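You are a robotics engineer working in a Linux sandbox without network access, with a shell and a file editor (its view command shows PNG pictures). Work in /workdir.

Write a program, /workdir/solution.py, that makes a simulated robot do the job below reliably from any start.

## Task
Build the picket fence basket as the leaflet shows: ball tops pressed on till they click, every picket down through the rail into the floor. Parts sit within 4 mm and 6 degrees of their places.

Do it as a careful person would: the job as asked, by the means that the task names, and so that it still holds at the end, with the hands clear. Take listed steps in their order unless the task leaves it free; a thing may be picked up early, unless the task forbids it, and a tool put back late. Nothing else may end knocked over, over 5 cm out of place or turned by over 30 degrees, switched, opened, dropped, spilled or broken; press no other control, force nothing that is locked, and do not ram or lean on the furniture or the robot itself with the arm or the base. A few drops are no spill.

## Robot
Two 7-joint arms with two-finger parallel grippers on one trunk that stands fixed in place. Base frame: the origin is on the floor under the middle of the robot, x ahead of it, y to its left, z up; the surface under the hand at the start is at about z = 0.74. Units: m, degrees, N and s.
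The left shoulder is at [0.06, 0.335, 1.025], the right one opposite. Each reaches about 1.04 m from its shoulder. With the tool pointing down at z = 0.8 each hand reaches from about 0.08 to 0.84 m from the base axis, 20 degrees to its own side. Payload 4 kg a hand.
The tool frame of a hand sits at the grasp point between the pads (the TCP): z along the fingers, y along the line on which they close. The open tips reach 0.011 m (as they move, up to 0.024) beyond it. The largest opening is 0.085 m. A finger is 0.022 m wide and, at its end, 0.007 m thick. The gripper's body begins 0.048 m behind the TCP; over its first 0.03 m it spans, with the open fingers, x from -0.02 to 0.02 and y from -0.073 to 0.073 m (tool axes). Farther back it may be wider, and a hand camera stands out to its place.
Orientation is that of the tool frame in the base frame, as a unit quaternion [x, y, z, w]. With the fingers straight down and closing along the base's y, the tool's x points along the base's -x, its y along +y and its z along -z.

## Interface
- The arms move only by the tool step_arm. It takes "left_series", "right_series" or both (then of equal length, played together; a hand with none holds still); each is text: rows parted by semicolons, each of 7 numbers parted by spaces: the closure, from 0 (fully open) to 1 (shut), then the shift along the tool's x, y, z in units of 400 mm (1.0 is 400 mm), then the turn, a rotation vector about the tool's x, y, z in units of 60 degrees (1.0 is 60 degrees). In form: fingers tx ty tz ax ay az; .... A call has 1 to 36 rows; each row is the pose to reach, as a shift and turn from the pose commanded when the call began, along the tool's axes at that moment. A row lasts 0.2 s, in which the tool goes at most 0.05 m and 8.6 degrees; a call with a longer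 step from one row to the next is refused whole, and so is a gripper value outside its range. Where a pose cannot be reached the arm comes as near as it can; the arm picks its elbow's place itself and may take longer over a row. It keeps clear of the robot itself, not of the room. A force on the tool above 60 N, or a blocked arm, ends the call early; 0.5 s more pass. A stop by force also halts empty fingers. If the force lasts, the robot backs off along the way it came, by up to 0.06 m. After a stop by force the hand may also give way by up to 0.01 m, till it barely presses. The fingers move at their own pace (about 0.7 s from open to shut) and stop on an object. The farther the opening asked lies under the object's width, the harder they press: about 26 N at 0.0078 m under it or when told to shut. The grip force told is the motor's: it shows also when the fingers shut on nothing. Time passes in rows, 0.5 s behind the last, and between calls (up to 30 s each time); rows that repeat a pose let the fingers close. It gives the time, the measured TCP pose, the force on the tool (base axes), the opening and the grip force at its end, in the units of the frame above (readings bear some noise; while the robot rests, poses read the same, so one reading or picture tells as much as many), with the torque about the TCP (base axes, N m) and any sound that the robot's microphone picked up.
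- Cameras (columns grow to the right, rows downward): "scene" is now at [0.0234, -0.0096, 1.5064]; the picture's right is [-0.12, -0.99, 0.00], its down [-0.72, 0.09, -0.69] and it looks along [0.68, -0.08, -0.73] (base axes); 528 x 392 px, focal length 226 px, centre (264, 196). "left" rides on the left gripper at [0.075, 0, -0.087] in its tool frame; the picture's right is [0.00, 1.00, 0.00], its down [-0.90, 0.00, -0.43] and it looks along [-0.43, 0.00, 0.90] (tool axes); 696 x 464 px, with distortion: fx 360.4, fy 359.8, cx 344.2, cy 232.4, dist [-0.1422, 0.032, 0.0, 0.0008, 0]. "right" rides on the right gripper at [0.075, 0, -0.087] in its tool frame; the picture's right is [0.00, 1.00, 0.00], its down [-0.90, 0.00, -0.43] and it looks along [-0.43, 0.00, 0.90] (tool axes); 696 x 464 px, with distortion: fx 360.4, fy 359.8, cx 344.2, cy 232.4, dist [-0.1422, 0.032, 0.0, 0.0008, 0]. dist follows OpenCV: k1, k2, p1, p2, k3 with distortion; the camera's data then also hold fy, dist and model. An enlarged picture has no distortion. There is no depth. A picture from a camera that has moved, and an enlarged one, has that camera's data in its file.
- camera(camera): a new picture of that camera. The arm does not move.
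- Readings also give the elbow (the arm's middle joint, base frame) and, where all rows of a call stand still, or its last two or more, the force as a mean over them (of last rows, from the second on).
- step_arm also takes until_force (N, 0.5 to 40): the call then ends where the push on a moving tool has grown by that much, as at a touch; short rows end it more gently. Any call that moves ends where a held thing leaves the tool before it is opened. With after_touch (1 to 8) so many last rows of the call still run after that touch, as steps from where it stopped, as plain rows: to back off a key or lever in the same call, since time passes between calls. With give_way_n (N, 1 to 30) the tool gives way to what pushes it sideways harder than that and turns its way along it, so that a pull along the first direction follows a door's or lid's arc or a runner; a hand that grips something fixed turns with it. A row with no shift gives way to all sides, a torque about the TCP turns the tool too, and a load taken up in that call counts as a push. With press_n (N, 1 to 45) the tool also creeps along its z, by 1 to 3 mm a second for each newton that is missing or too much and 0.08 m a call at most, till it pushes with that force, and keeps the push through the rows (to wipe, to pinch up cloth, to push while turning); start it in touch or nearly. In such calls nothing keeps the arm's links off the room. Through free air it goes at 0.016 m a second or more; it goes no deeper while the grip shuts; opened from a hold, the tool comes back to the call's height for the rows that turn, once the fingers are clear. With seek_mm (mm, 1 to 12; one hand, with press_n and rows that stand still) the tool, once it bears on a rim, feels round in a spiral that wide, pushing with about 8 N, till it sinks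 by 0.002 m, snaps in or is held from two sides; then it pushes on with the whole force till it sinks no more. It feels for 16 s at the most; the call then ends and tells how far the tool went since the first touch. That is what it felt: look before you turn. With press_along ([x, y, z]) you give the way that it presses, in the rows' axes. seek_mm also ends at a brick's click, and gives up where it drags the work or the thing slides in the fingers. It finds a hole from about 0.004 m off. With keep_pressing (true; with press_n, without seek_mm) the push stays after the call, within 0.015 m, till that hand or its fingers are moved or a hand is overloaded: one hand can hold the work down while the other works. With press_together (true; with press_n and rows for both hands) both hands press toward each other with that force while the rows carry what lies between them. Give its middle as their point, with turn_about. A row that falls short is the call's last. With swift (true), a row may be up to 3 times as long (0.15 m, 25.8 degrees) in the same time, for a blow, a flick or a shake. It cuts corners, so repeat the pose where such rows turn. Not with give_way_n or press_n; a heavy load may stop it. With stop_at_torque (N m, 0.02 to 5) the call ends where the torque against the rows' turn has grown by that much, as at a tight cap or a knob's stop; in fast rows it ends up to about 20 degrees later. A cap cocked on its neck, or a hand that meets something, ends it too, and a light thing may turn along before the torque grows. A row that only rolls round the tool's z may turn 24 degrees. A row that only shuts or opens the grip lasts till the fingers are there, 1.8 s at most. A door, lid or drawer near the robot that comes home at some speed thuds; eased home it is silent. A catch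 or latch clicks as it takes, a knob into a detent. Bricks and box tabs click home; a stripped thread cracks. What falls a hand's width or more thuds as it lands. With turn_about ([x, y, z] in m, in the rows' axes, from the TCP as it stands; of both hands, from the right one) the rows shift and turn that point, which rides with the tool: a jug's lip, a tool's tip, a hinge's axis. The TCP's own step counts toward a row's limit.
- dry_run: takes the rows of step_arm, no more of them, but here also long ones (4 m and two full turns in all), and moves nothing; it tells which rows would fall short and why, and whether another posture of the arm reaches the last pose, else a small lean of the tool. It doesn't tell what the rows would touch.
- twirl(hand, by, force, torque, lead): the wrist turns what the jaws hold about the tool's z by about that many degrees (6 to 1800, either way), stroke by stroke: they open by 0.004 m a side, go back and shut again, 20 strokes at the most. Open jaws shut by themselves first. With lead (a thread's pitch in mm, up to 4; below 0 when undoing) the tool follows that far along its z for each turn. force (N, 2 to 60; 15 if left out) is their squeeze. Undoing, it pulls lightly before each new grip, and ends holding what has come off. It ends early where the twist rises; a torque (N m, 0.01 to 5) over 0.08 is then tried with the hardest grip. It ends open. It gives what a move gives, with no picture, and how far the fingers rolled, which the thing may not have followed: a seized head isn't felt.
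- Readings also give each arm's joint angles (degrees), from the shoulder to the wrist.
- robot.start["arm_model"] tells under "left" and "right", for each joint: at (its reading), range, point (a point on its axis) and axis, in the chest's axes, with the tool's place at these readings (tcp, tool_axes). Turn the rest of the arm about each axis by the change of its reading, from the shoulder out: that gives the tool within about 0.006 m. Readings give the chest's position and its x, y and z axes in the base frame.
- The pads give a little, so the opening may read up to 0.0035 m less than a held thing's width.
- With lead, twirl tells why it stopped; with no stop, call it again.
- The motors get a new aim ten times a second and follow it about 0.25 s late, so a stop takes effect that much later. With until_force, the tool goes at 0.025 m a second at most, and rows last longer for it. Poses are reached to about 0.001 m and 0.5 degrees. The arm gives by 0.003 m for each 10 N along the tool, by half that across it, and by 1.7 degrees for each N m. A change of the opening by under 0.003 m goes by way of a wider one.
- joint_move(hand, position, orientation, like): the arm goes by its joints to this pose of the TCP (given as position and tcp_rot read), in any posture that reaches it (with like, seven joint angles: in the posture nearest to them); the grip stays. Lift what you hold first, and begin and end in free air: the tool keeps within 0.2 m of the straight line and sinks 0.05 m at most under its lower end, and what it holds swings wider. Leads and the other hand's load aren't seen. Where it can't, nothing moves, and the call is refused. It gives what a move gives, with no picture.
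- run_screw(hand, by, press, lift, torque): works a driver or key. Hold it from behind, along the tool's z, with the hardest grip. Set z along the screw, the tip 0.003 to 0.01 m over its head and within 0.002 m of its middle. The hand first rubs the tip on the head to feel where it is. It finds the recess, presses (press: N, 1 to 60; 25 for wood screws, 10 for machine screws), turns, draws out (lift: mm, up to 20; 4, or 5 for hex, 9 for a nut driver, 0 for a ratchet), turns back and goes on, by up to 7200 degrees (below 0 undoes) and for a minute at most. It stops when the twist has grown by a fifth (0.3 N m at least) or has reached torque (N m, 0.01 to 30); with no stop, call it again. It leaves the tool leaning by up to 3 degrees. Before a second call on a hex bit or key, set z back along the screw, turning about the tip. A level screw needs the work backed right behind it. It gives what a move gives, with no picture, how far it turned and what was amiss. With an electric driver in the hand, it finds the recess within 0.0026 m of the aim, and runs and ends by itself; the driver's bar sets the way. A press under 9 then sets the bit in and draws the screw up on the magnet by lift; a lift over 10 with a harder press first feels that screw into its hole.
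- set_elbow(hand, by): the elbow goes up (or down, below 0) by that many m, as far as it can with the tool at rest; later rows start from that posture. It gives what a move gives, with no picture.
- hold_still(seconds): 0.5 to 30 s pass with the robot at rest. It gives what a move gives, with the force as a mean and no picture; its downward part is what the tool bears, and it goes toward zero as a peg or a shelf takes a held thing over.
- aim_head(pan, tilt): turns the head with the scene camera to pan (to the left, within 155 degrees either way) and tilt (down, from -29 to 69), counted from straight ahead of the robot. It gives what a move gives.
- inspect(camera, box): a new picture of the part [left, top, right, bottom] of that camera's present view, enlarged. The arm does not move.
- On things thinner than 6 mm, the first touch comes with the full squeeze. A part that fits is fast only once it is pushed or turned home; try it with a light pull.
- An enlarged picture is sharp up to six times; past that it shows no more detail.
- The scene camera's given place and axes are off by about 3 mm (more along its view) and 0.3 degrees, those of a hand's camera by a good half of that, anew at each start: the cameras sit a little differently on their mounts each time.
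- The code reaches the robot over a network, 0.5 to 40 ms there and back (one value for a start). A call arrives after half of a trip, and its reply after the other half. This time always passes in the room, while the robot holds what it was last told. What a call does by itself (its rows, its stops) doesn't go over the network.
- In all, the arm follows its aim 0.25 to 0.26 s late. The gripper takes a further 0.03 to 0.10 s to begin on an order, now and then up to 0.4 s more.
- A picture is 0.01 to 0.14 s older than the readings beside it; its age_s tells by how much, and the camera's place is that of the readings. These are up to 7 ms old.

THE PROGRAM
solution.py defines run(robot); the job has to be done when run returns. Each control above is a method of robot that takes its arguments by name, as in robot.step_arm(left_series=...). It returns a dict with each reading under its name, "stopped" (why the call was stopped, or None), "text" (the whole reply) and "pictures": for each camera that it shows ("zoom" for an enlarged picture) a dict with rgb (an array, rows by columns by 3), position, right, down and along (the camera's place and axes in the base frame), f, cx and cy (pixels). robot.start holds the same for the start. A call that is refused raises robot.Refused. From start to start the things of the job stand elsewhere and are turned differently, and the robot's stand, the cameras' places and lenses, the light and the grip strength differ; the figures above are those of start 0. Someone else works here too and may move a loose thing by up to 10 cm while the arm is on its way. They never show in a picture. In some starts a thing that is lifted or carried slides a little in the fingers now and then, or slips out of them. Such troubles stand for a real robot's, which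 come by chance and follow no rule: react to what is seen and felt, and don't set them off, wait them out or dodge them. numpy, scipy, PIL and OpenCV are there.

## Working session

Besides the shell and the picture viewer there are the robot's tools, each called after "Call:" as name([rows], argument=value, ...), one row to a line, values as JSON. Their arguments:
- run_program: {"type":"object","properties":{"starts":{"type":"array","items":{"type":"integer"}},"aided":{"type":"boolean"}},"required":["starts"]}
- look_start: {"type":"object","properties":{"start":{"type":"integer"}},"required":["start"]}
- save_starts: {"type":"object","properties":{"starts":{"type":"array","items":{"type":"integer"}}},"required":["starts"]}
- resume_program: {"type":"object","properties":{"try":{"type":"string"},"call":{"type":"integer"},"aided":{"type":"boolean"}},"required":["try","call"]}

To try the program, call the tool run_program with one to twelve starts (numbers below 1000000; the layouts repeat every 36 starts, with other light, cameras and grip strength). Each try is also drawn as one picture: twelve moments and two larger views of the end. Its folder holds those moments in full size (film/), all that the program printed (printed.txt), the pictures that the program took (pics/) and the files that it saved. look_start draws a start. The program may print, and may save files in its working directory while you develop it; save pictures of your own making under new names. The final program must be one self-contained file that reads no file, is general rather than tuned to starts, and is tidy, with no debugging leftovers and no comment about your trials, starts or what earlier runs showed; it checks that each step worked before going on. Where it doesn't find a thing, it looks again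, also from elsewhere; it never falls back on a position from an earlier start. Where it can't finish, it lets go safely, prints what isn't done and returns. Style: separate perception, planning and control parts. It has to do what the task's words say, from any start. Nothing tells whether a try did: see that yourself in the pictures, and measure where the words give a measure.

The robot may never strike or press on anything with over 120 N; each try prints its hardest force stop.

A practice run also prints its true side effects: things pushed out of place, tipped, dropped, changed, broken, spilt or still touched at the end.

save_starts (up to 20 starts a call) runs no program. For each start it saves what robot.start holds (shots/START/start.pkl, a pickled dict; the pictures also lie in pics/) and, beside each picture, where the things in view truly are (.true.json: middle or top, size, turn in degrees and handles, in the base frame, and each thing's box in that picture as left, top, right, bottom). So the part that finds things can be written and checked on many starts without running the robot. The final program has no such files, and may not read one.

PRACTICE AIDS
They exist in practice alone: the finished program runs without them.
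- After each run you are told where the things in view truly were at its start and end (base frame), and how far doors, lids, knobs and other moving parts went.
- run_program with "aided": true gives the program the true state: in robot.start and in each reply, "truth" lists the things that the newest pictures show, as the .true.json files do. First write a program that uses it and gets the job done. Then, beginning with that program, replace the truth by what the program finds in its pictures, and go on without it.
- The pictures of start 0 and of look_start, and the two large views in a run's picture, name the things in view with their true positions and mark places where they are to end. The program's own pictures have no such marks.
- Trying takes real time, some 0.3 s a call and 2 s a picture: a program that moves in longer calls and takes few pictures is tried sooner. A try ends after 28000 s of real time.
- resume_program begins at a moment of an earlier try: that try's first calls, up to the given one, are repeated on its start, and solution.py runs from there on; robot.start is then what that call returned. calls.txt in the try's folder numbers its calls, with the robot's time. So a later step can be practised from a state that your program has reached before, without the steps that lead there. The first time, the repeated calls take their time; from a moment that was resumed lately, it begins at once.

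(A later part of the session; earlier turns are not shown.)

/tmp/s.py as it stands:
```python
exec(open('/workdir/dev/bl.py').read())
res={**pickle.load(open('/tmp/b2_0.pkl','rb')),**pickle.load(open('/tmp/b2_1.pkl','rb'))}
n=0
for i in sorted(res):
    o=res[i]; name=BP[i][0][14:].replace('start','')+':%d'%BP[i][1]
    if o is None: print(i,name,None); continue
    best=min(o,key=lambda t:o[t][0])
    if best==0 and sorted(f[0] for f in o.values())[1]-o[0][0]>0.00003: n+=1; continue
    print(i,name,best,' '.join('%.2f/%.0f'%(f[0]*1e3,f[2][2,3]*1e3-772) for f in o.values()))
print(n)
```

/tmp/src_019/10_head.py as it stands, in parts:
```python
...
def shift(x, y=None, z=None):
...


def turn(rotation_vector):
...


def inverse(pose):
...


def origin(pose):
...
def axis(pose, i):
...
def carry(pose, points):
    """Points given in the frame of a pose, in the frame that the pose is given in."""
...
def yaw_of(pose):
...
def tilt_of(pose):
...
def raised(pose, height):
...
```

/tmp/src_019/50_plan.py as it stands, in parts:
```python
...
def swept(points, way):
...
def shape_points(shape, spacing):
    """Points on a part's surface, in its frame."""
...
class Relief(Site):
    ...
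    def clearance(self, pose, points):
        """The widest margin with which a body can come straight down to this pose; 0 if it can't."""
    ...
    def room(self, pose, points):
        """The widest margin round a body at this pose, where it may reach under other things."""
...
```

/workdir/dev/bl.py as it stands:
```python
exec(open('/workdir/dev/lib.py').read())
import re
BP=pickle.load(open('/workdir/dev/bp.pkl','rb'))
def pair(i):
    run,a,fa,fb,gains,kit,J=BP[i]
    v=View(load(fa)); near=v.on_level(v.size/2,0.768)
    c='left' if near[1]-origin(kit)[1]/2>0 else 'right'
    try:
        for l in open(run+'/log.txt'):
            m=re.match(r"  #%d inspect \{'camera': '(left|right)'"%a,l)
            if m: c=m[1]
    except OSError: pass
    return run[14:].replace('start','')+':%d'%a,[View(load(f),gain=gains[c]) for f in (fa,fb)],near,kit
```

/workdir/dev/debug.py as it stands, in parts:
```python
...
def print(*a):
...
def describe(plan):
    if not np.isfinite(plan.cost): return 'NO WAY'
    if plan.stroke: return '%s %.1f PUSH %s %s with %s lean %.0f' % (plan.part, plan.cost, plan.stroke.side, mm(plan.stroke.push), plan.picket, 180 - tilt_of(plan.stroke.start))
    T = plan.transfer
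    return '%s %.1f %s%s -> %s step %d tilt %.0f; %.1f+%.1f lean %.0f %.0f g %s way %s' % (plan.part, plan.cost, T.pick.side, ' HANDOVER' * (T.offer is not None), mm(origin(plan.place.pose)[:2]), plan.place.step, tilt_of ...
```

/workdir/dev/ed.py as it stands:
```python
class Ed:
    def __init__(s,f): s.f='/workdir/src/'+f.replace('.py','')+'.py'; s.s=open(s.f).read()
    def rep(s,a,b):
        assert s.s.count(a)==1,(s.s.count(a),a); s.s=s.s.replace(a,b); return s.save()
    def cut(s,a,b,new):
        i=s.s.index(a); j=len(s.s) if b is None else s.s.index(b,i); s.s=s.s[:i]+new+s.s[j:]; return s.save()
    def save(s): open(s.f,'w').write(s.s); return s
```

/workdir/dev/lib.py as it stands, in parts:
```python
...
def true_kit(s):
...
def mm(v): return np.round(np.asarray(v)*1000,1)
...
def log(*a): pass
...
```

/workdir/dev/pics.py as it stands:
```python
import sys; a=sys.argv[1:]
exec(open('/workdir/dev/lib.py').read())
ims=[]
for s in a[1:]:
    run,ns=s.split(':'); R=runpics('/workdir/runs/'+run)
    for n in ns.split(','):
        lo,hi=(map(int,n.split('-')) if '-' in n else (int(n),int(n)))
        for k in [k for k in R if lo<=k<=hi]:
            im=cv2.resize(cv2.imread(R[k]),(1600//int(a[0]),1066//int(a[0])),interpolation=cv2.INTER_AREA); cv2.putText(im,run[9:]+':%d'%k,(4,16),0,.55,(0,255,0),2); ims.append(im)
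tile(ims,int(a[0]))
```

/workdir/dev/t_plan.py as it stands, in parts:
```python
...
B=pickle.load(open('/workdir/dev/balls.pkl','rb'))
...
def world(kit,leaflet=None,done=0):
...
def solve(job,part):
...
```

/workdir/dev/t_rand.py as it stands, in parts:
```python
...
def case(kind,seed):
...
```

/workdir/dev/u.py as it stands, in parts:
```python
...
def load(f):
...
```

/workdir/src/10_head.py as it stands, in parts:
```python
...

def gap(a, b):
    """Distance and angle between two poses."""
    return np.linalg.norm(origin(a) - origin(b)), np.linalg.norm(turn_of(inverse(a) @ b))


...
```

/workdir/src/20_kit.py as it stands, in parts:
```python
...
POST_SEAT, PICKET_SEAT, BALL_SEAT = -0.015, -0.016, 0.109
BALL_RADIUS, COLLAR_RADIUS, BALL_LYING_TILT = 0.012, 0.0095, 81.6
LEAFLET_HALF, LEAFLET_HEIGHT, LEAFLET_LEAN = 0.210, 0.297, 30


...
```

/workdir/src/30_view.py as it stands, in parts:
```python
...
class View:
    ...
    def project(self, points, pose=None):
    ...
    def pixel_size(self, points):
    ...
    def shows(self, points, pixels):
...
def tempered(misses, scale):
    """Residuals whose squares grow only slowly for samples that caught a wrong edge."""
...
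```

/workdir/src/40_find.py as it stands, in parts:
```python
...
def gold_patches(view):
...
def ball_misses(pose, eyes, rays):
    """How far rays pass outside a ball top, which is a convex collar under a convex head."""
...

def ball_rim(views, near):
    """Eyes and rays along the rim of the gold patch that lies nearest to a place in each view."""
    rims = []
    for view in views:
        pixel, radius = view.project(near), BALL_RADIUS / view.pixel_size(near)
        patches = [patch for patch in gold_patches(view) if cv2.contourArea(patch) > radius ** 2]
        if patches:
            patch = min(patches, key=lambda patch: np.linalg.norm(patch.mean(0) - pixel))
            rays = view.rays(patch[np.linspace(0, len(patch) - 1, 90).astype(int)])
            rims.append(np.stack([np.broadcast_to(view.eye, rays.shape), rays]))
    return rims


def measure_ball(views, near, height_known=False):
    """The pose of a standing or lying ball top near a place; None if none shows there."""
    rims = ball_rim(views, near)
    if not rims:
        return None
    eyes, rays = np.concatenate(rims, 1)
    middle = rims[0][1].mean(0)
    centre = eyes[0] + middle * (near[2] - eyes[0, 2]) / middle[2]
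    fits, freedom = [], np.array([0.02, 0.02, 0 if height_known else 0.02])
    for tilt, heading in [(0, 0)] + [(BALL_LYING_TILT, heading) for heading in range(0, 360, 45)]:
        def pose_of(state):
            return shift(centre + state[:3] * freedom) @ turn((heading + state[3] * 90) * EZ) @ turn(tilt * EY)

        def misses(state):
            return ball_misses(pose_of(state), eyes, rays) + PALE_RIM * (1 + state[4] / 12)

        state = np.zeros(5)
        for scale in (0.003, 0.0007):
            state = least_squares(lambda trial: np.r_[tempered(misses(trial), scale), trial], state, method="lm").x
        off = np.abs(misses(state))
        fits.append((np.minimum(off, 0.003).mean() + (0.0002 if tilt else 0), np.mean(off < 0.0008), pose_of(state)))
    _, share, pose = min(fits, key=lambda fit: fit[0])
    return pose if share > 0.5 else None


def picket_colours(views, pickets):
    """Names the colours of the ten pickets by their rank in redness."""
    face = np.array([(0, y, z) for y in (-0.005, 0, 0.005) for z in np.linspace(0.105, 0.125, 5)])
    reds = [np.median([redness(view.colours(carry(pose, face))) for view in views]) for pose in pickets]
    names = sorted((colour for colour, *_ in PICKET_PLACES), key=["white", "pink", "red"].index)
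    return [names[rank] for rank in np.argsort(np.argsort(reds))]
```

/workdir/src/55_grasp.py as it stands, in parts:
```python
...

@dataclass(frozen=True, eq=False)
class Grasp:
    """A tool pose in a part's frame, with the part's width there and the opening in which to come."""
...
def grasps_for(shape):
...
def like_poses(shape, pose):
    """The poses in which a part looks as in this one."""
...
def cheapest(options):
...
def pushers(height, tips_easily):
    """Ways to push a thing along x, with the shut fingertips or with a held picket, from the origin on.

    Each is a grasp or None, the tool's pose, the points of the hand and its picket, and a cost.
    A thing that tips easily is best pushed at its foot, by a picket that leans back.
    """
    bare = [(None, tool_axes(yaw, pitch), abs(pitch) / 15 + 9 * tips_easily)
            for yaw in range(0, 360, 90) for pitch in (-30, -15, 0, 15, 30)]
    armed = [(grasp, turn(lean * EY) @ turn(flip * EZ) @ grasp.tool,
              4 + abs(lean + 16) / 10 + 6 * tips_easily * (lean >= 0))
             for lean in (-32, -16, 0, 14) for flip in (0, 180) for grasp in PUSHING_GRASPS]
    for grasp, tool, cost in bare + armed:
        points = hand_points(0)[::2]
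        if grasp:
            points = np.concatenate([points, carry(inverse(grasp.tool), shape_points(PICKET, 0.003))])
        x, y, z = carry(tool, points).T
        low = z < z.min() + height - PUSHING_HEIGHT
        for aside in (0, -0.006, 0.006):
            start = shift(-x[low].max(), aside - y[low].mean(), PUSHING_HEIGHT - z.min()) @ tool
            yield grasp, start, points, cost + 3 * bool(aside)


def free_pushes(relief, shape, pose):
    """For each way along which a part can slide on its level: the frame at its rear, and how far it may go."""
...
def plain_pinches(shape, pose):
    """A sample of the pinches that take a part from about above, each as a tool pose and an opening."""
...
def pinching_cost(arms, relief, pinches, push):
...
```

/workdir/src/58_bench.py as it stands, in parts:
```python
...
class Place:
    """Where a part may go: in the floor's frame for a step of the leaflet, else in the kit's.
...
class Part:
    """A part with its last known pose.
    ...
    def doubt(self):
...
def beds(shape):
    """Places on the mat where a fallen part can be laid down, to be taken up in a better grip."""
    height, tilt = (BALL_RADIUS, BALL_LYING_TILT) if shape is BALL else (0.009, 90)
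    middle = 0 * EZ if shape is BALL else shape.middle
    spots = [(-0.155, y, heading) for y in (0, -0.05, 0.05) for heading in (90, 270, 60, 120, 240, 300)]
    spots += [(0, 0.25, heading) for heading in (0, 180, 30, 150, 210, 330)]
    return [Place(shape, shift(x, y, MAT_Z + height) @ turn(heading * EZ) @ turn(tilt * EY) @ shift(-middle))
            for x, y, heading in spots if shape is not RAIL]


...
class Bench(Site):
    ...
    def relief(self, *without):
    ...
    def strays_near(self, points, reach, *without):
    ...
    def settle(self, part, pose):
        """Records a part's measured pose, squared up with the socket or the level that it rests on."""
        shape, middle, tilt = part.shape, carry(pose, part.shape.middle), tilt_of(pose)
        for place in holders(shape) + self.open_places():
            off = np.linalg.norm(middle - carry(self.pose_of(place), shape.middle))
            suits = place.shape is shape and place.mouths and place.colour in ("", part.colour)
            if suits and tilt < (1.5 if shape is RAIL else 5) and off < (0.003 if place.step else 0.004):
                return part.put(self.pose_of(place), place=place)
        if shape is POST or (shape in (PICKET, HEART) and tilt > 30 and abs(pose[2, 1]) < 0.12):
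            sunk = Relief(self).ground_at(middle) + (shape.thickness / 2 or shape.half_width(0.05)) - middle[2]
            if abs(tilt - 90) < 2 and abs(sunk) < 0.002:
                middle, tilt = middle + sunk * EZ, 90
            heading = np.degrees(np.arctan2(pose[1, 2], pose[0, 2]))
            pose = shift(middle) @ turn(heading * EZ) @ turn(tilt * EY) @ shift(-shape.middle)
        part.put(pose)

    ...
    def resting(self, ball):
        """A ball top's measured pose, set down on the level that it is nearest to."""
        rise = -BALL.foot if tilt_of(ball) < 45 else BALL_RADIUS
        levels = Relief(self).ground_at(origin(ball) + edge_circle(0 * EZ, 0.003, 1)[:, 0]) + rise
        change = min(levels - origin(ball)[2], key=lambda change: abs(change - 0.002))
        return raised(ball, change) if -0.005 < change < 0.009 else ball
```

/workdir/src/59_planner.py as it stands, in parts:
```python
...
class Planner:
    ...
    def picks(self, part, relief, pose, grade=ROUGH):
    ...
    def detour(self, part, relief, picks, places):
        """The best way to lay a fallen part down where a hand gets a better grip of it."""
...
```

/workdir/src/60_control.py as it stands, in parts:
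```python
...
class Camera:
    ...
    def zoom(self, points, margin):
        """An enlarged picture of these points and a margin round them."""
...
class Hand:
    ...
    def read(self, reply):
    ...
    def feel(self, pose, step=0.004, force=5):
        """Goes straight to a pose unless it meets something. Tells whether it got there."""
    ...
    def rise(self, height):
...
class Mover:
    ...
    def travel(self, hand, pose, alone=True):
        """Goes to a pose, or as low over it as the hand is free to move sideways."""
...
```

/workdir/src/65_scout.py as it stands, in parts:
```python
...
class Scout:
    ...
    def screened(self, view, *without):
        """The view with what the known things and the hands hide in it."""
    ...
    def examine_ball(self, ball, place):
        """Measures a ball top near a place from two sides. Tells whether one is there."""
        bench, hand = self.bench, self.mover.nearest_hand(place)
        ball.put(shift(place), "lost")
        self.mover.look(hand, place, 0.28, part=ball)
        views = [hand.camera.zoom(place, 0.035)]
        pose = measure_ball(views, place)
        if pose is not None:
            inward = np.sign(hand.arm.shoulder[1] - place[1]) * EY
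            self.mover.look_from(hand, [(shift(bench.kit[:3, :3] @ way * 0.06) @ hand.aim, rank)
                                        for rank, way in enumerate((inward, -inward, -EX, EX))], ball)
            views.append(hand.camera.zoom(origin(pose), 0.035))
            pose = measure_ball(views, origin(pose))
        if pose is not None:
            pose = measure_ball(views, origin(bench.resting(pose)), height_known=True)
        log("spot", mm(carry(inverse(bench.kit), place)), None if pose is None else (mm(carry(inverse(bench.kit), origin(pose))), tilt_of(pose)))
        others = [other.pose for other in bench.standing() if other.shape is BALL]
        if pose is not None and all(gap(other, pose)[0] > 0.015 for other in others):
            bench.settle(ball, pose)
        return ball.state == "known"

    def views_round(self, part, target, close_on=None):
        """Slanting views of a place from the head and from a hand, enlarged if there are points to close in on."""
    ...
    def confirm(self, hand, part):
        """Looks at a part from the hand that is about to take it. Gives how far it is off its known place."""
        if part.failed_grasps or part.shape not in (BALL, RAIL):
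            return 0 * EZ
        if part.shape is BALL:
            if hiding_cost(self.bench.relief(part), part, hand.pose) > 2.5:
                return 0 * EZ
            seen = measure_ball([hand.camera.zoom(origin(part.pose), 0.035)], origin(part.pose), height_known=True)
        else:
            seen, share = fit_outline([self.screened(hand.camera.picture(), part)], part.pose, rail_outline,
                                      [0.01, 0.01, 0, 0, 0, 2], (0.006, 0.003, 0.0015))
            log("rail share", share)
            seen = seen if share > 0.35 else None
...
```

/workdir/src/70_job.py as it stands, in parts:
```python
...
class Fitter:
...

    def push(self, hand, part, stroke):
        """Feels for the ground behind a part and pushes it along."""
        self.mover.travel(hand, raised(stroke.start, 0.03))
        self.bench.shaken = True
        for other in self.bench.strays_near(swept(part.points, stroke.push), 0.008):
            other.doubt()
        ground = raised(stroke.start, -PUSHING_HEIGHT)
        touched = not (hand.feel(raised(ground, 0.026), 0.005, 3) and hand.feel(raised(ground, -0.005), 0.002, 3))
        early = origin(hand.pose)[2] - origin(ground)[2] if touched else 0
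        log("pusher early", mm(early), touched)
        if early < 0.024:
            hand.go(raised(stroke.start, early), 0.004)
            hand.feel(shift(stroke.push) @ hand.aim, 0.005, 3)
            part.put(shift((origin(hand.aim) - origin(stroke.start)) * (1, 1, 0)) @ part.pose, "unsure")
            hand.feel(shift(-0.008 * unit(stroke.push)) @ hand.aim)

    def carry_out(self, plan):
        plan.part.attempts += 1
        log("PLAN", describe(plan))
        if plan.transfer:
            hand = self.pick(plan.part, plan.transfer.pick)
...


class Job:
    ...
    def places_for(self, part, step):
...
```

```bash
cd /workdir && python /tmp/s.py > /tmp/o.txt; wc -l /tmp/o.txt; tail -1 /tmp/o.txt; awk '{print $3}' /tmp/o.txt | sort | uniq -c; awk '$3!=0' /tmp/o.txt | head -70
```

```text
55 /tmp/o.txt
238
      1 
      4 116.6
      5 149
     45 81.6
9 015_13:57 81.6 1.23/-8 0.16/-8 0.30/-10 1.01/-9 1.27/-14
11 015_13:90 116.6 1.35/-9 0.44/-7 0.25/-10 1.14/-9 1.40/-16
12 015_13:106 81.6 1.32/-4 0.17/-4 0.30/-6 0.98/-4 1.38/-4
13 015_13:121 81.6 1.69/21 0.14/-6 0.24/-5 0.64/-4 1.56/14
21 015_14:59 81.6 1.32/-5 0.15/-6 0.29/-7 0.94/-6 1.37/-5
23 015_14:91 81.6 1.22/-8 0.18/-8 0.31/-10 1.02/-9 1.26/-13
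25 015_14:123 81.6 1.26/-8 0.19/-7 0.27/-9 1.02/-9 1.31/-13
27 015_14:156 81.6 1.70/18 0.20/-8 0.27/-9 1.03/-9 1.72/13
29 015_14:188 81.6 1.23/-7 0.18/-7 0.28/-9 1.03/-8 1.29/-13
31 015_14:219 81.6 1.73/18 0.29/-8 0.47/-10 1.03/-8 1.36/-15
32 015_14:237 81.6 1.88/20 0.15/-8 0.31/-9 0.83/-7 1.45/-7
33 015_14:373 81.6 1.40/-4 0.23/-5 0.35/-7 1.08/-5 1.48/-4
52 016_21:32 81.6 1.65/9 0.23/-19 0.30/-20 1.00/-19 1.69/4
53 016_21:34 81.6 2.12/52 1.57/-8 1.65/-14 1.91/16 2.04/41
63 016_22:443 116.6 1.39/-7 0.34/-6 0.24/-9 1.16/-8 1.48/-10
65 016_22:504 81.6 1.38/-8 0.19/-8 0.32/-11 1.12/-9 1.46/-8
66 016_22:519 81.6 1.33/-6 0.11/-7 0.29/-9 0.94/-7 1.39/-7
89 017_26:203 81.6 1.38/-8 0.15/-9 0.30/-10 0.91/-8 1.42/-8
90 017_26:242 81.6 1.69/17 0.20/-9 0.28/-10 1.00/-9 1.69/12
91 017_26:265 81.6 1.69/17 0.18/-10 0.24/-10 0.70/-8 1.20/-10
92 017_26:281 81.6 1.67/15 0.22/-10 0.23/-10 0.97/-10 1.65/11
93 017_26:358 81.6 1.72/17 0.19/-11 0.32/-11 0.85/-8 1.34/-10
94 017_26:381 81.6 1.70/18 0.15/-9 0.23/-9 0.72/-8 1.72/11
95 017_26:397 81.6 1.70/17 0.14/-10 0.24/-9 0.67/-8 1.57/10
98 017_28:36 81.6 1.28/-20 0.15/-20 0.30/-23 0.99/-21 1.35/-22
147 018_39:42 81.6 1.38/-20 0.18/-20 0.36/-22 1.09/-20 1.43/-21
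148 018_39:44 116.6 1.80/-1 0.62/-21 0.57/-24 1.23/-20 1.72/-4
164 018_42:40 81.6 1.28/-18 0.21/-19 0.32/-21 0.98/-20 1.34/-20
165 018_42:55 81.6 1.71/17 0.28/-8 0.43/-9 1.03/-8 1.75/12
166 018_42:70 81.6 1.74/17 0.31/-9 0.46/-11 1.05/-10 1.38/-15
167 018_42:85 81.6 1.76/19 0.24/-6 0.36/-7 1.02/-7 1.78/14
169 018_42:1927 81.6 1.30/-10 0.24/-9 0.35/-11 1.12/-11 1.35/-14
170 018_42:1931 81.6 1.37/-9 0.21/-10 0.32/-12 1.11/-10 1.48/-9
171 018_42:1935 81.6 2.04/45 0.96/18 1.01/20 1.33/21 1.97/39
172 018_42:1940 81.6 1.24/-6 0.18/-6 0.34/-8 1.00/-7 1.75/13
173 018_43:27 81.6 1.40/-19 0.15/-21 0.30/-23 1.04/-21 1.47/-21
177 018_43:56 81.6 1.73/18 0.16/-9 0.25/-9 0.75/-8 1.35/-8
198 020_48:40 81.6 1.25/-20 0.17/-20 0.31/-22 0.96/-20 1.30/-21
213 020_51:178 81.6 1.28/-6 0.22/-6 0.36/-8 1.10/-7 1.37/-7
214 020_51:212 81.6 1.33/-5 0.16/-5 0.26/-6 0.85/-4 1.80/20
215 020_51:228 81.6 2.03/17 0.25/-5 0.40/-7 1.01/-6 2.06/16
216 020_51:252 81.6 1.48/-6 0.66/-7 0.77/-11 1.07/-8 1.56/-6
217 020_51:267 81.6 1.68/20 0.17/-7 0.25/-6 0.64/-5 1.55/13
242 021_57:32 81.6 1.68/8 0.21/-18 0.33/-19 0.99/-19 1.70/3
243 021_57:34 116.6 2.12/50 2.05/58 1.71/-16 1.94/15 2.04/39
272 021_63:34 81.6 1.34/-20 0.18/-20 0.29/-23 0.97/-20 1.35/-20
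276 021_63:154 149 1.26/-17 0.84/-19 0.85/-19 0.31/-18 1.37/-18
277 021_63:194 149 1.46/12 0.92/-9 0.95/-12 0.61/-6 1.36/8
278 021_63:201 149 1.66/16 0.70/-8 0.74/-7 0.48/-7 1.57/10
279 021_63:232 149 1.26/21 1.08/12 1.12/12 0.44/12 1.38/16
280 021_63:238 149 1.30/18 1.00/10 1.06/12 0.39/12 1.37/12
283 021_64:36 81.6 1.32/-19 0.16/-19 0.32/-21 1.00/-19 1.39/-20
286 021_65:27 81.6 1.64/11 0.22/-17 0.25/-17 0.69/-15 1.53/3
290 021_65:56 81.6 1.68/20 0.29/-4 0.47/-6 1.00/-5 1.74/15
238
```

```bash
cd /workdir && grep -h "TRUE ball\|FELL ball" runs/*/log.txt | grep -o "tilt [0-9.]*" | awk '{printf "%d\n",$2+0.5}' | sort -n | uniq -c | awk '$2>60' | tr '\n' ';'; echo
cd dev && cat > /tmp/e.py <<'EOF'
from ed import Ed
Ed('20_kit').rep("""BALL_RADIUS, COLLAR_RADIUS, BALL_LYING_TILT = 0.012, 0.0095, 81.6
""","""BALL_RADIUS, COLLAR_RADIUS, BALL_LYING_TILT = 0.012, 0.0095, 81.6
BALL_RESTS = {0: 0.019, BALL_LYING_TILT: 0.012, 116.6: 0.0116, 149: 0.0115, 180: 0.011}  # tilt: height of its middle
""")
Ed('10_head').rep("""def gap(a, b):""",'''def heading_of(pose):
    """The direction in which a pose's z leans."""
    return np.degrees(np.arctan2(pose[1, 2], pose[0, 2]))


def tipped(point, heading, tilt):
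    return shift(point) @ turn(heading * EZ) @ turn(tilt * EY)


def gap(a, b):''')
e=Ed('40_find')
e.cut("def ball_rim","def picket_colours",'''def ball_rim(views, near):
    """Eyes and rays along the open rim of the gold patch that lies nearest to a place in each view."""
    rims = []
    for view in views:
        pixel, radius = view.project(near), BALL_RADIUS / view.pixel_size(near)
        patches = [patch for patch in gold_patches(view) if cv2.contourArea(patch) > radius ** 2]
        for patch in sorted(patches, key=lambda patch: np.linalg.norm(patch.mean(0) - pixel))[:1]:
            pixels = patch[np.linspace(0, len(patch) - 1, 90).astype(int)]
            rays = view.rays(pixels[view.shows(near, pixels)])
            if len(rays) > 30:
                rims.append(np.stack([np.broadcast_to(view.eye, rays.shape), rays]))
    return rims


def measure_ball(views, near, height_known=False):
    """The pose of a ball top that rests near a place; None if none shows there."""
    rims = ball_rim(views, near)
    if not rims:
        return None
    eyes, rays = np.concatenate(rims, 1)
    middle = rims[0][1].mean(0)
    centre = eyes[0] + middle * (near[2] - eyes[0, 2]) / middle[2]
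    fits, freedom = [], np.array([0.02, 0.02, 0 if height_known else 0.02])
    for tilt, heading in [(tilt, heading) for tilt in BALL_RESTS for heading in range(0, 360, 90 if tilt % 180 else 360)]:
        def pose_of(state):
            return tipped(centre + state[:3] * freedom, heading + state[3] * 90, tilt)

        def misses(state):
            return ball_misses(pose_of(state), eyes, rays) + PALE_RIM * (1 + state[4] / 12)

        state = np.zeros(5)
        for scale in (0.003, 0.0007):
            state = least_squares(lambda trial: np.r_[tempered(misses(trial), scale), trial], state, method="lm",
                                  ftol=1e-4).x
        off = np.abs(misses(state))
        fits.append((np.minimum(off, 0.003).mean() + (0.0002 if tilt else 0), np.mean(off < 0.0008), pose_of(state)))
    _, share, pose = min(fits, key=lambda fit: fit[0])
    log("ballfit", len(rays), "share %.2f" % share, {round(tilt_of(fit[2])): round(float(fit[0]) * 1000, 2) for fit in sorted(fits, key=lambda fit: -fit[0])})
    return pose if share > 0.5 else None


''')
e=Ed('58_bench')
e.rep("""    return [Place(shape, shift(x, y, MAT_Z + height) @ turn(heading * EZ) @ turn(tilt * EY) @ shift(-middle))""",
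"""    return [Place(shape, tipped((x, y, MAT_Z + height), heading, tilt) @ shift(-middle))""")
e.rep("""            heading = np.degrees(np.arctan2(pose[1, 2], pose[0, 2]))
            pose = shift(middle) @ turn(heading * EZ) @ turn(tilt * EY) @ shift(-shape.middle)
""","""            pose = tipped(middle, heading_of(pose), tilt) @ shift(-shape.middle)
""")
e.rep("""        rise = -BALL.foot if tilt_of(ball) < 45 else BALL_RADIUS
""","""        rise = BALL_RESTS[round(tilt_of(ball), 1)]
""")
e=Ed('65_scout')
e.rep('''        """Measures a ball top near a place from two sides. Tells whether one is there."""''','''        """Measures a ball top near a place, from all round if it may have fallen. Tells whether one is there."""''')
e.rep("views = [hand.camera.zoom(place, 0.035)]","views = [self.screened(hand.camera.zoom(place, 0.035))]")
e.rep("""            views.append(hand.camera.zoom(origin(pose), 0.035))
            pose = measure_ball(views, origin(pose))
""","""            views.append(self.screened(hand.camera.zoom(origin(pose), 0.035)))
            pose = measure_ball(views, origin(pose))
        if pose is not None and (tilt_of(pose) > 5 or ball.attempts):
            ball.put(pose, "lost")
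            views += self.views_round(ball, ball.middle, ball.points)
            pose = measure_ball(views, origin(pose))
""")
e.rep("""            seen = measure_ball([hand.camera.zoom(origin(part.pose), 0.035)], origin(part.pose), height_known=True)
""","""            view = self.screened(hand.camera.zoom(origin(part.pose), 0.035), part)
            seen = measure_ball([view], origin(part.pose), height_known=True)
""")
EOF
PYTHONPATH=. python /tmp/e.py; cd ..; cat > dev/t_b3.py <<'EOF'
exec(open('/workdir/dev/bl.py').read())
old={**pickle.load(open('/tmp/b2_0.pkl','rb')),**pickle.load(open('/tmp/b2_1.pkl','rb'))}
t=time.time();n=0
for i in range(int(sys.argv[1]),len(BP),2):
    name,vs,near,kit=pair(i); p=measure_ball(vs,near); o=old[i]; n+=1
    q=min(o.items(),key=lambda kv:kv[1][0]+0.0002*bool(kv[0]))[1][2]
    if p is None or np.linalg.norm(origin(p)-origin(q))>0.0007 or axis(p,2)@axis(q,2)<0.998: print(i,name,None if p is None else (mm(origin(p)-origin(q)),tilt_of(p),tilt_of(q),heading_of(p),heading_of(q)))
print((time.time()-t)/n)
EOF
export OMP_NUM_THREADS=1 OPENBLAS_NUM_THREADS=1; (python dev/t_b3.py 0 & python dev/t_b3.py 1; wait)
python dev/pics.py 5 015_start13:90 016_start22:443 018_start39:44 020_start51:252 021_start65:27 016_start21:34 021_start57:32,34 018_start42:1935 017_start26:281
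```

```text
      5 83;
53 016_21:34 None
243 021_57:34 None
1.6960746703082568
1.71098363562806
```

View /workdir/dev/a.png

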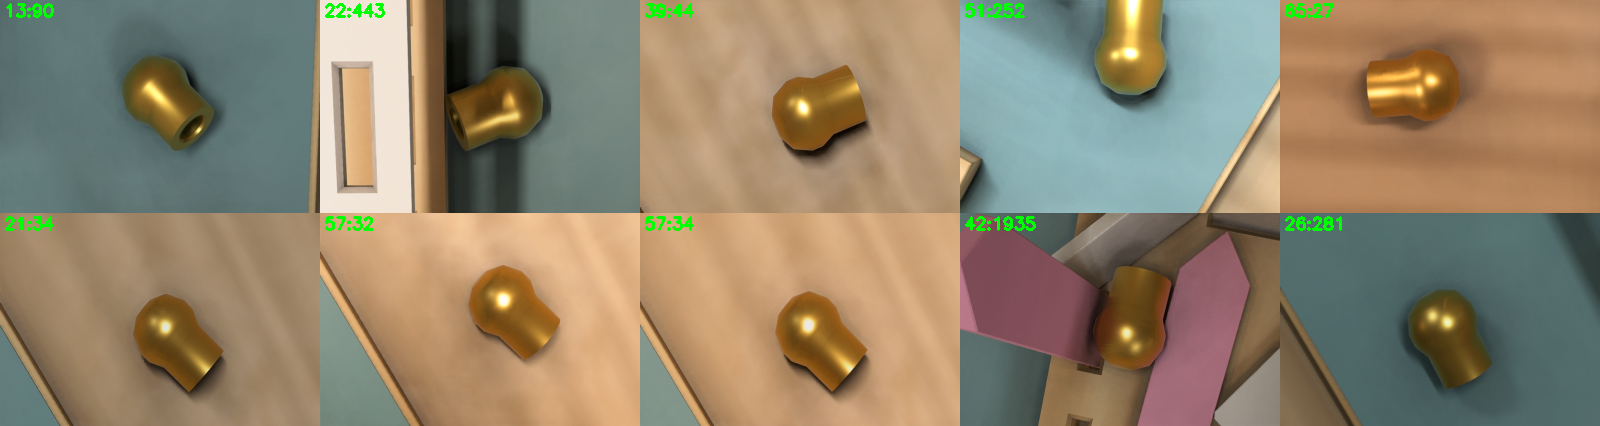

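```bash
cd /workdir/dev && cat > /tmp/e.py <<'EOF'
from ed import Ed
e=Ed('55_grasp')
e.rep("for pitch in (*np.arange(-60, 61, 7.5), -112, -97, -82, 82, 97, 112):","for pitch in (*np.arange(-60, 61, 7.5), *range(-127, -81, 15), *range(82, 128, 15)):")
e.rep('''def loaded_hand(''','''def is_upended(shape, pose):
    return shape is BALL and tilt_of(pose) > 100


def poses_by_grade(shape, pose):
    """The like poses for each grade of grasp. For a rough one, an upended ball top passes as a lying one."""
    rough = tipped(origin(pose), heading_of(pose), BALL_LYING_TILT) if is_upended(shape, pose) else pose
    return [like_poses(shape, pose) for pose in (rough, pose, pose)]


def loaded_hand(''')
e.rep("""    found, poses = defaultdict(list), like_poses(shape, pose)
""","""    found, graded = defaultdict(list), poses_by_grade(shape, pose)
""")
e.rep("""        tools = poses @ grasp.tool
        leans,""","""        poses, base_cost = graded[grasp.grade], grasp.cost + 12 * (grasp.grade == ROUGH and is_upended(shape, pose))
        tools = poses @ grasp.tool
        leans,""")
e.rep("grasp.cost + cost + (leans[i]","base_cost + cost + (leans[i]")
e.rep("""    pinches = [(tool, grasp.opening) for grasp in grasps_for(shape) for tool in like_poses(shape, pose) @ grasp.tool
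""","""    graded = poses_by_grade(shape, pose)
    pinches = [(tool, grasp.opening) for grasp in grasps_for(shape) for tool in graded[grasp.grade] @ grasp.tool
""")
EOF
PYTHONPATH=. python /tmp/e.py; cd ..; cat > /tmp/t.py <<'EOF'
import sys
a=sys.argv[1:]; sys.argv=sys.argv[:1]
__name__='x'
exec(open('/workdir/dev/t_plan.py').read())
for k,(x,y,g,h,t) in enumerate([(x,y,g,h,t) for t in (116.6,149,180) for x,y,g,h in ((-150,20,-20,200),(-230,100,-32,10),(0,0,0,40),(20,250,-20,100))]):
    if k%2!=int(a[0]): continue
    job=world(true_kit(13),B[13][0],6); b=job.bench; part=Part(BALL,b.kit@tipped(np.array((x,y,g))/1e3+BALL_RESTS[t]*EZ,h,t)); b.parts.append(part)
    print('==',x,y,h,t); solve(job,part)
EOF
export OMP_NUM_THREADS=1 OPENBLAS_NUM_THREADS=1; (python /tmp/t.py 0 >/tmp/o0 & python /tmp/t.py 1 >/tmp/o1; wait); cat /tmp/o0 /tmp/o1 | sed 's/ball top//' | cut -c1-130
```

```text
== -150 20 200 116.6
     20.2 left -> [  0. 250.] step 0 tilt 82; 4.4+2.5 lean 35 0 g [-5.   0.  -0.7] way 0
     13.0 left -> [64. 88.] step 4 tilt 0; 4.6+6.5 lean 37 45 g [-3.5  0.  -3.5] way 0
== 0 0 40 116.6
     30.9 PUSH left [-10.   0.   0.] with None lean 0
     31.5 PUSH right [-7.9  6.1  0. ] with pink picket lean 22
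     35.4 PUSH right [ 7.9 -6.1  0. ] with pink picket lean 0
     31.5 PUSH right [-7.9  6.1  0. ] with pink picket lean 22
   70s
== -150 20 200 149
     24.8 right -> [-155.   50.] step 0 tilt 82; 3.5+6.1 lean 22 45 g [4. 0. 3.] way 0
     14.3 left -> [64. 88.] step 4 tilt 0; 5.8+6.5 lean 37 45 g [-3.5  0.  -3.5] way 0
== 0 0 40 149
     30.5 PUSH left [-10.   0.   0.] with None lean 15
     31.5 PUSH right [-7.9  6.1  0. ] with pink picket lean 22
     34.7 PUSH right [30.  0.  0.] with pink picket lean 0
     33.3 PUSH right [-30.   0.   0.] with pink picket lean 15
   74s
== -150 20 200 180
     14.3 PUSH right [3.8 9.2 0. ] with None lean 0
     14.3 PUSH left [7.1 7.1 0. ] with None lean 0
     14.6 PUSH right [3.8 9.2 0. ] with None lean 0
     14.9 PUSH left [-10.   0.   0.] with None lean 0
   107s
== 0 0 40 180
     30.0 PUSH left [-10.   0.   0.] with None lean 15
     31.9 PUSH left [-9.7 -2.6  0. ] with None lean 15
     34.2 PUSH right [10.  0.  0.] with pink picket lean 0
     30.9 PUSH left [-10.   0.   0.] with None lean 0
   71s
== -230 100 10 116.6
     19.8 left -> [  0. 250.] step 0 tilt 82; 3.4+2.9 lean 20 15 g [-5.   0.   0.6] way 0
     12.9 left -> [-64. -88.] step 4 tilt 0; 5.9+5.2 lean 44 38 g [-3.  0. -4.] way 0
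== 20 250 100 116.6
     19.2 left -> [  0. 250.] step 0 tilt 82; 3.1+2.9 lean 20 15 g [5.  0.  0.6] way 0
     12.9 left -> [-64. -88.] step 4 tilt 0; 5.9+5.2 lean 44 38 g [-3.  0. -4.] way 0
== -230 100 10 149
     26.4 left -> [  0. 250.] step 0 tilt 82; 5.7+6.2 lean 22 45 g [4. 0. 3.] way 0
     13.0 left -> [64. 88.] step 4 tilt 0; 4.7+6.5 lean 37 45 g [-3.5  0.  -3.5] way 0
== 20 250 100 149
     23.7 left -> [  0. 250.] step 0 tilt 82; 3.3+6.2 lean 22 45 g [4. 0. 3.] way 0
     13.0 left -> [64. 88.] step 4 tilt 0; 4.7+6.5 lean 37 45 g [-3.5  0.  -3.5] way 0
== -230 100 10 180
     18.1 PUSH right [8.7 5.  0. ] with None lean 0
     18.7 PUSH right [ 0. 10.  0.] with None lean 0
     18.6 PUSH right [ 0. 10.  0.] with None lean 0
     18.6 PUSH right [ 0. 10.  0.] with None lean 0
   35s
== 20 250 100 180
     14.2 PUSH left [10.  0.  0.] with None lean 0
     14.2 PUSH left [10.  0.  0.] with None lean 0
     14.2 PUSH left [10.  0.  0.] with None lean 0
     14.2 PUSH left [10.  0.  0.] with None lean 0
   119s
```

```bash
cd /workdir/dev && cat > /tmp/e.py <<'EOF'
from ed import Ed
e=Ed('55_grasp')
e.rep("*range(-127, -81, 15), *range(82, 128, 15)","*range(-142, -81, 15), *range(82, 143, 15)")
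e.rep('''def pinching_cost(arms, relief, pinches, push):
    tools''','''def pinching_cost(arms, relief, pinches, push):
    """How hard a part is to take after a push. Where no hand gets at it, the basket's middle is the way out."""
    tools''')
e.rep('''    return 0.8 * costs[0] + 0.2 * np.mean(costs[:20]) if costs[0] < 10 else np.inf
''','''    if costs[0] < 10:
        return 0.8 * costs[0] + 0.2 * np.mean(costs[:20])
    place = carry(inverse(relief.floor), carry_each(tools, FINGERTIP * EZ).mean(0))[:2]
    return 30 + np.linalg.norm(place / (0.004, 0.002)) if np.all(np.abs(place) < FLOOR_HALF) else np.inf
'''.replace("carry_each(tools, FINGERTIP * EZ)","origin(tools @ shift(FINGERTIP * EZ))"))
e.rep('''    tools = list(pushers(np.ptp(carry(pose, shape_points(shape, 0.003))[:, 2]), tilt_of(pose) < 20))
    for rear, lengths in free_pushes(relief, shape, pose) if pinches else ():
        pushes = lengths[:, None] * axis(rear, 0)
        ends = lengths / 0.04 + [pinching_cost(arms, relief, pinches, push) for push in pushes]
''','''    if not pinches:
        return found
    worthwhile = pinching_cost(arms, relief, pinches, 0 * EX) - 4
    tools = list(pushers(np.ptp(carry(pose, shape_points(shape, 0.003))[:, 2]), tilt_of(pose) < 20))
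    for rear, lengths in free_pushes(relief, shape, pose) if worthwhile > 0 else ():
        pushes = lengths[:, None] * axis(rear, 0)
        ends = np.array([pinching_cost(arms, relief, pinches, push) for push in pushes])
        ends = np.where(ends < worthwhile, ends + lengths / 0.04, np.inf)
''')
EOF
PYTHONPATH=. python /tmp/e.py; cd ..; sed -i 's/for t in (116.6,149,180) for/for t in (149,180) for/' /tmp/t.py
export OMP_NUM_THREADS=1 OPENBLAS_NUM_THREADS=1; (python /tmp/t.py 0 >/tmp/o0 & python dev/t_rand.py ball 2 14 21 31 45 48 >/tmp/o1; wait); cat /tmp/o0 /tmp/o1 | sed 's/ball top//' | cut -c1-130
```

```text
== -150 20 200 149
     24.8 right -> [-155.   50.] step 0 tilt 82; 3.5+6.1 lean 22 45 g [4. 0. 3.] way 0
     14.3 left -> [64. 88.] step 4 tilt 0; 5.8+6.5 lean 37 45 g [-3.5  0.  -3.5] way 0
== 0 0 40 149
     31.3 PUSH left [-9.7  2.6  0. ] with None lean 15
     39.3 left -> [  0. 250.] step 0 tilt 82; 21.0+5.0 lean 0 0 g [ 8.9  0.  -5.3] way 0
     12.9 left -> [-64. -88.] step 4 tilt 0; 5.9+5.2 lean 44 38 g [-3.  0. -4.] way 0
   29s
== -150 20 200 180
     35.7 right -> [-155.   50.] step 0 tilt 82; 17.3+5.2 lean 0 0 g [ 8.9  0.  -5.3] way 0
     12.4 left -> [-64. -88.] step 4 tilt 0; 5.6+5.1 lean 44 38 g [-3.  0. -4.] way 0
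== 0 0 40 180
     30.0 PUSH left [-10.   0.   0.] with None lean 15
     40.5 left -> [  0. 250.] step 0 tilt 82; 21.6+5.6 lean 20 20 g [ 4.8  1.5 -7.4] way 0
     12.9 left -> [-64. -88.] step 4 tilt 0; 5.9+5.2 lean 44 38 g [-3.  0. -4.] way 0
   34s
== ball 2 lay 30 done 5 [71, 50, 12, 68, 82]
    NO WAY
== ball 14 lay 5 done 7 [35, 71, 12, 274, 82]
    NO WAY
== ball 21 lay 10 done 6 [37, 65, 12, 152, 82]
    NO WAY
== ball 31 lay 19 done 6 [25, 89, 12, 18, 82]
    NO WAY
== ball 45 lay 33 done 7 [54, 5, 12, 287, 82]
    NO WAY
== ball 48 lay 4 done 6 [-26, 76, 12, 212, 82]
    NO WAY
```

```bash
cd /workdir; cat > /tmp/t2.py <<'EOF'
import sys
sys.argv=sys.argv[:1]
exec(open('/workdir/dev/t_rand.py').read())
job=world(true_kit(13),B[13][0],6); b=job.bench; part=Part(BALL,b.kit@tipped(np.array((-150,20,-9))/1e3,0,180)); b.parts.append(part)
relief=b.relief(part); picks=job.planner.picks(part,relief,part.pose,FIRM)
print([(round(180-tilt_of(g.tool)),g.cost,round(cheapest(v).cost,1)) for (s,g),v in picks.items()])
print(describe(job.planner.detour(part,relief,picks,job.places_for(part,4))))
for seed in (2,14,21,31,45,48):
    job,part=case('ball',seed); b=job.bench; relief=b.relief(part); arms=job.mover.arms; pose=part.pose; shape=BALL
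    pinches=plain_pinches(BALL,pose); w=pinching_cost(arms,relief,pinches,0*EX)-4
    tools=list(pushers(np.ptp(carry(pose, shape_points(shape, 0.003))[:, 2]), False))
    o=[]
    for rear,lengths in free_pushes(relief,BALL,pose):
        pushes = lengths[:, None] * axis(rear, 0)
        ends = np.array([pinching_cost(arms, relief, pinches, push) for push in pushes[::2]])
        if ends.min()<w: o.append((round(yaw_of(rear)),len(lengths),round(ends.min()),sum(bool(relief.clearance(rear@t,p)) for g,t,p,c in tools),sum(bool(relief.room(rear@t,p)) for g,t,p,c in tools)))
    print(round(w),o)
EOF
python /tmp/t2.py
```

```text
[(142, 2.5, np.float64(7.6)), (142, 2.5, np.float64(4.8)), (142, 2.5, np.float64(4.8))]
NO WAY
== ball 2 lay 30 done 5 [71, 50, 12, 68, 82]
56 [(180, 13, 54, 63, 63), (-173, 14, 49, 63, 63), (-165, 14, 43, 62, 62), (-158, 15, 37, 61, 65), (-150, 16, 13, 42, 54), (-142, 17, 11, 22, 48), (-135, 16, 13, 18, 46), (-128, 17, 38, 0, 36), (-120, 16, 41, 0, 24), (-112, 15, 43, 0, 14), (-105, 14, 44, 0, 0), (-98, 11, 46, 0, 0), (-90, 10, 47, 0, 0)]
== ball 14 lay 5 done 7 [35, 71, 12, 274, 82]
64 [(-173, 10, 63, 0, 0), (-165, 10, 58, 0, 0), (-158, 11, 53, 0, 0), (-150, 12, 48, 0, 0), (-142, 13, 43, 0, 0), (-135, 14, 14, 0, 0), (-128, 17, 9, 0, 0), (-120, 16, 6, 0, 14), (-112, 18, 35, 0, 14), (-105, 17, 15, 0, 28), (-98, 17, 13, 0, 28), (-90, 16, 39, 0, 47), (-83, 14, 41, 0, 42), (-75, 13, 44, 0, 42), (-67, 9, 46, 0, 38), (-60, 7, 49, 0, 36), (-53, 5, 53, 0, 30), (-45, 5, 56, 0, 18), (-38, 4, 61, 0, 18)]
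== ball 21 lay 10 done 6 [37, 65, 12, 152, 82]
59 [(-173, 11, 58, 0, 14), (-165, 11, 54, 0, 12), (-158, 11, 48, 0, 0), (-150, 12, 44, 0, 0), (-142, 13, 39, 0, 0), (-135, 15, 14, 0, 0), (-128, 16, 34, 0, 0), (-120, 16, 14, 0, 0), (-112, 17, 15, 0, 0), (-105, 16, 14, 0, 6), (-98, 15, 38, 0, 18), (-90, 14, 40, 0, 30), (-83, 12, 42, 0, 28), (-75, 11, 44, 0, 24), (-67, 7, 47, 0, 24), (-60, 5, 49, 0, 30), (-53, 4, 55, 0, 30), (-45, 4, 56, 0, 18), (-38, 3, 58, 0, 6), (-30, 3, 59, 0, 6)]
== ball 31 lay 19 done 6 [25, 89, 12, 18, 82]
70 [(-165, 9, 66, 0, 0), (-158, 9, 61, 0, 0), (-150, 10, 56, 0, 12), (-142, 11, 49, 0, 24), (-135, 12, 45, 0, 36), (-128, 15, 41, 0, 38), (-120, 17, 38, 2, 42), (-112, 17, 34, 2, 42), (-105, 18, 14, 24, 54), (-98, 18, 14, 48, 66), (-90, 18, 36, 66, 66), (-83, 16, 39, 44, 60), (-75, 16, 42, 2, 42), (-67, 12, 45, 0, 42), (-60, 9, 48, 0, 38), (-53, 7, 53, 0, 36), (-45, 6, 60, 0, 36), (-38, 6, 63, 0, 30)]
== ball 45 lay 33 done 7 [54, 5, 12, 287, 82]
40 [(165, 12, 40, 0, 42), (172, 12, 37, 0, 39), (180, 12, 34, 0, 45), (-173, 12, 9, 0, 39), (-165, 12, 10, 0, 42), (-158, 13, 14, 0, 36), (-150, 14, 12, 0, 36), (-142, 12, 15, 0, 30)]
== ball 48 lay 4 done 6 [-26, 76, 12, 212, 82]
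65 [(-158, 5, 64, 0, 0), (-150, 5, 61, 0, 12), (-142, 6, 58, 0, 18), (-135, 6, 56, 0, 24), (-128, 7, 50, 0, 36), (-120, 9, 47, 0, 36), (-112, 12, 44, 0, 42), (-105, 14, 41, 0, 42), (-98, 15, 39, 0, 48), (-90, 17, 37, 0, 48), (-83, 17, 35, 0, 45), (-75, 17, 35, 0, 42), (-67, 17, 34, 0, 38), (-60, 16, 12, 0, 36), (-53, 15, 38, 0, 24), (-45, 13, 42, 0, 18), (-38, 11, 47, 0, 6), (-30, 10, 51, 0, 0), (-22, 9, 56, 0, 0), (-15, 9, 61, 0, 0)]
```

```bash
cd /workdir/dev && cat > /tmp/e.py <<'EOF'
from ed import Ed
e=Ed('55_grasp')
e.rep("*range(-142, -81, 15), *range(82, 143, 15)","*range(-127, -81, 15), *range(82, 128, 15)")
e.rep("for lean in (-32, -16, 0, 14) for flip","for lean in (-48, -32, -16, 0, 14) for flip")
e.cut("@dataclass\nclass Stroke",None,'''def way_to_sky(relief, pose, points, directions):
    """A free shift, in one of these directions, after which a body can rise; None if there is none."""
    for direction in directions:
        for way in np.arange(0, 0.12, 0.01)[:, None] * direction:
            if relief.clearance(shift(way) @ pose, points) > 0.001 * way.any():
                return way
            if relief.room(shift(way) @ pose, points) < 0.002:
                break
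    return None


def narrowness_along(relief, track, points):
    """The cost of each pose of a track for how narrow it is; infinite from the first blocked one on."""
    margins = list(itertools.takewhile(bool, (relief.clearance(pose, points) or relief.room(pose, points)
                                              for pose in track)))
    return np.array([NARROWNESS[margin] / 2 for margin in margins] + [np.inf] * (len(track) - len(margins)))


@dataclass
class Stroke:
    """A push from the tool pose start, with the fingertips or with a picket held in this grasp.

    The shift way_in leads from start to under the open sky.
    """
    cost: float
    side: str
    grasp: Grasp
    start: np.ndarray
    way_in: np.ndarray
    push: np.ndarray


def useful_pushes(arms, relief, shape, pose):
    """For each way that leads to a better place: the frame at the part's rear, the pushes, and their ends' costs."""
    pinches = plain_pinches(shape, pose)
    worthwhile = pinching_cost(arms, relief, pinches, 0 * EX) - 4 if pinches else 0
    for rear, lengths in free_pushes(relief, shape, pose) if worthwhile > 0 else ():
        pushes = lengths[:, None] * axis(rear, 0)
        ends = np.array([pinching_cost(arms, relief, pinches, push) for push in pushes])
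        yield rear, pushes, np.where(ends < worthwhile, ends + lengths / 0.04, np.inf)


def strokes(arms, relief, shape, pose):
    """Strokes that push a part toward where a hand can take it, best first."""
    found = []
    tools = list(pushers(np.ptp(carry(pose, shape_points(shape, 0.003))[:, 2]), tilt_of(pose) < 20))
    for rear, pushes, ends in sorted(useful_pushes(arms, relief, shape, pose), key=lambda option: option[2].min()):
        limit = cheapest(found).cost + 6
        for grasp, tool, points, cost in [pusher for pusher in tools if pusher[3] + ends.min() < limit]:
            track = np.array([shift(push) @ rear @ tool for push in (0 * EX, *pushes)])
            upward = axis(track[0] @ inverse(grasp.tool), 2) if grasp else -axis(track[0], 2)
            way_in = way_to_sky(relief, track[0], points, (-axis(rear, 0), upward))
            narrow = None if way_in is None else narrowness_along(relief, track, points)
            for arm in () if narrow is None else arms:
                strain = np.maximum(arm.strain(track), arm.strain(raised(track, 0.18 if grasp else 0.1)))
                effort = np.maximum.accumulate(np.where(list(map(arm.serves, origin(track))), narrow + strain, np.inf))
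                costs = cost + 3 * way_in.any() + ends + effort[1:]
                found.append(Stroke(costs.min(), arm.side, grasp, track[0], way_in, pushes[np.argmin(costs)]))
    return sorted((stroke for stroke in found if np.isfinite(stroke.cost)), key=lambda stroke: stroke.cost)


''')
e=Ed('70_job')
e.cut("    def push(self, hand, part, stroke):","    def carry_out",'''    def push(self, hand, part, stroke):
        """Feels for the ground behind a part, pushes it along and backs out the same way."""
        door, ground = shift(stroke.way_in) @ stroke.start, raised(stroke.start, -PUSHING_HEIGHT)
        self.mover.travel(hand, raised(door, 0.03))
        self.bench.shaken = True
        for other in self.bench.strays_near(swept(part.points, stroke.push), 0.008):
            other.doubt()
        way = [(raised(door, 0.024), 0.005)] + [(door, 0.003), (stroke.start, 0.003)] * bool(stroke.way_in.any())
        touched = not all(hand.feel(pose, step, 3) for pose, step in way + [(raised(ground, -0.005), 0.002)])
        early = origin(hand.pose)[2] - origin(ground)[2] if touched else 0
        log("pusher early", mm(early), touched)
        hand.door = raised(door, max(early - stroke.way_in[2], 0))
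        if early < 0.024:
            hand.rise(max(origin(stroke.start)[2] + early - origin(hand.aim)[2], 0))
            start = hand.aim
            hand.feel(shift(stroke.push) @ raised(stroke.start, early), 0.005, 3)
            part.put(shift((origin(hand.aim) - origin(stroke.start)) * (1, 1, 0)) @ part.pose, "unsure")
            hand.feel(start, 0.005)

''')
EOF
PYTHONPATH=. python /tmp/e.py; cd ..; sed -i "s/with %s lean %.0f' % (plan.part, plan.cost, plan.stroke.side, mm(plan.stroke.push), plan.picket, 180 - tilt_of(plan.stroke.start))/with %s lean %.0f in %s' % (plan.part, plan.cost, plan.stroke.side, mm(plan.stroke.push), plan.picket, 180 - tilt_of(plan.stroke.start), mm(plan.stroke.way_in))/" dev/lib.py dev/debug.py
export OMP_NUM_THREADS=1 OPENBLAS_NUM_THREADS=1; (python dev/t_rand.py ball 2 14 21 >/tmp/o0 & python dev/t_rand.py ball 31 45 48 >/tmp/o1; wait); cat /tmp/o0 /tmp/o1 | sed 's/ball top//' | cut -c1-130
```

```text
== ball 2 lay 30 done 5 [71, 50, 12, 68, 82]
    NO WAY
   22s
== ball 14 lay 5 done 7 [35, 71, 12, 274, 82]
     94.0 PUSH left [-1.3 -9.9  0. ] with None lean 30 in [ 1.3  9.9 -0. ]
    NO WAY
   37s
== ball 21 lay 10 done 6 [37, 65, 12, 152, 82]
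     71.9 PUSH right [ -0. -60.   0.] with pink picket lean 20 in [ -0.  -16.9  67.9]
    NO WAY
   48s
== ball 31 lay 19 done 6 [25, 89, 12, 18, 82]
    NO WAY
== ball 45 lay 33 done 7 [54, 5, 12, 287, 82]
    NO WAY
== ball 48 lay 4 done 6 [-26, 76, 12, 212, 82]
    NO WAY
   28s
```

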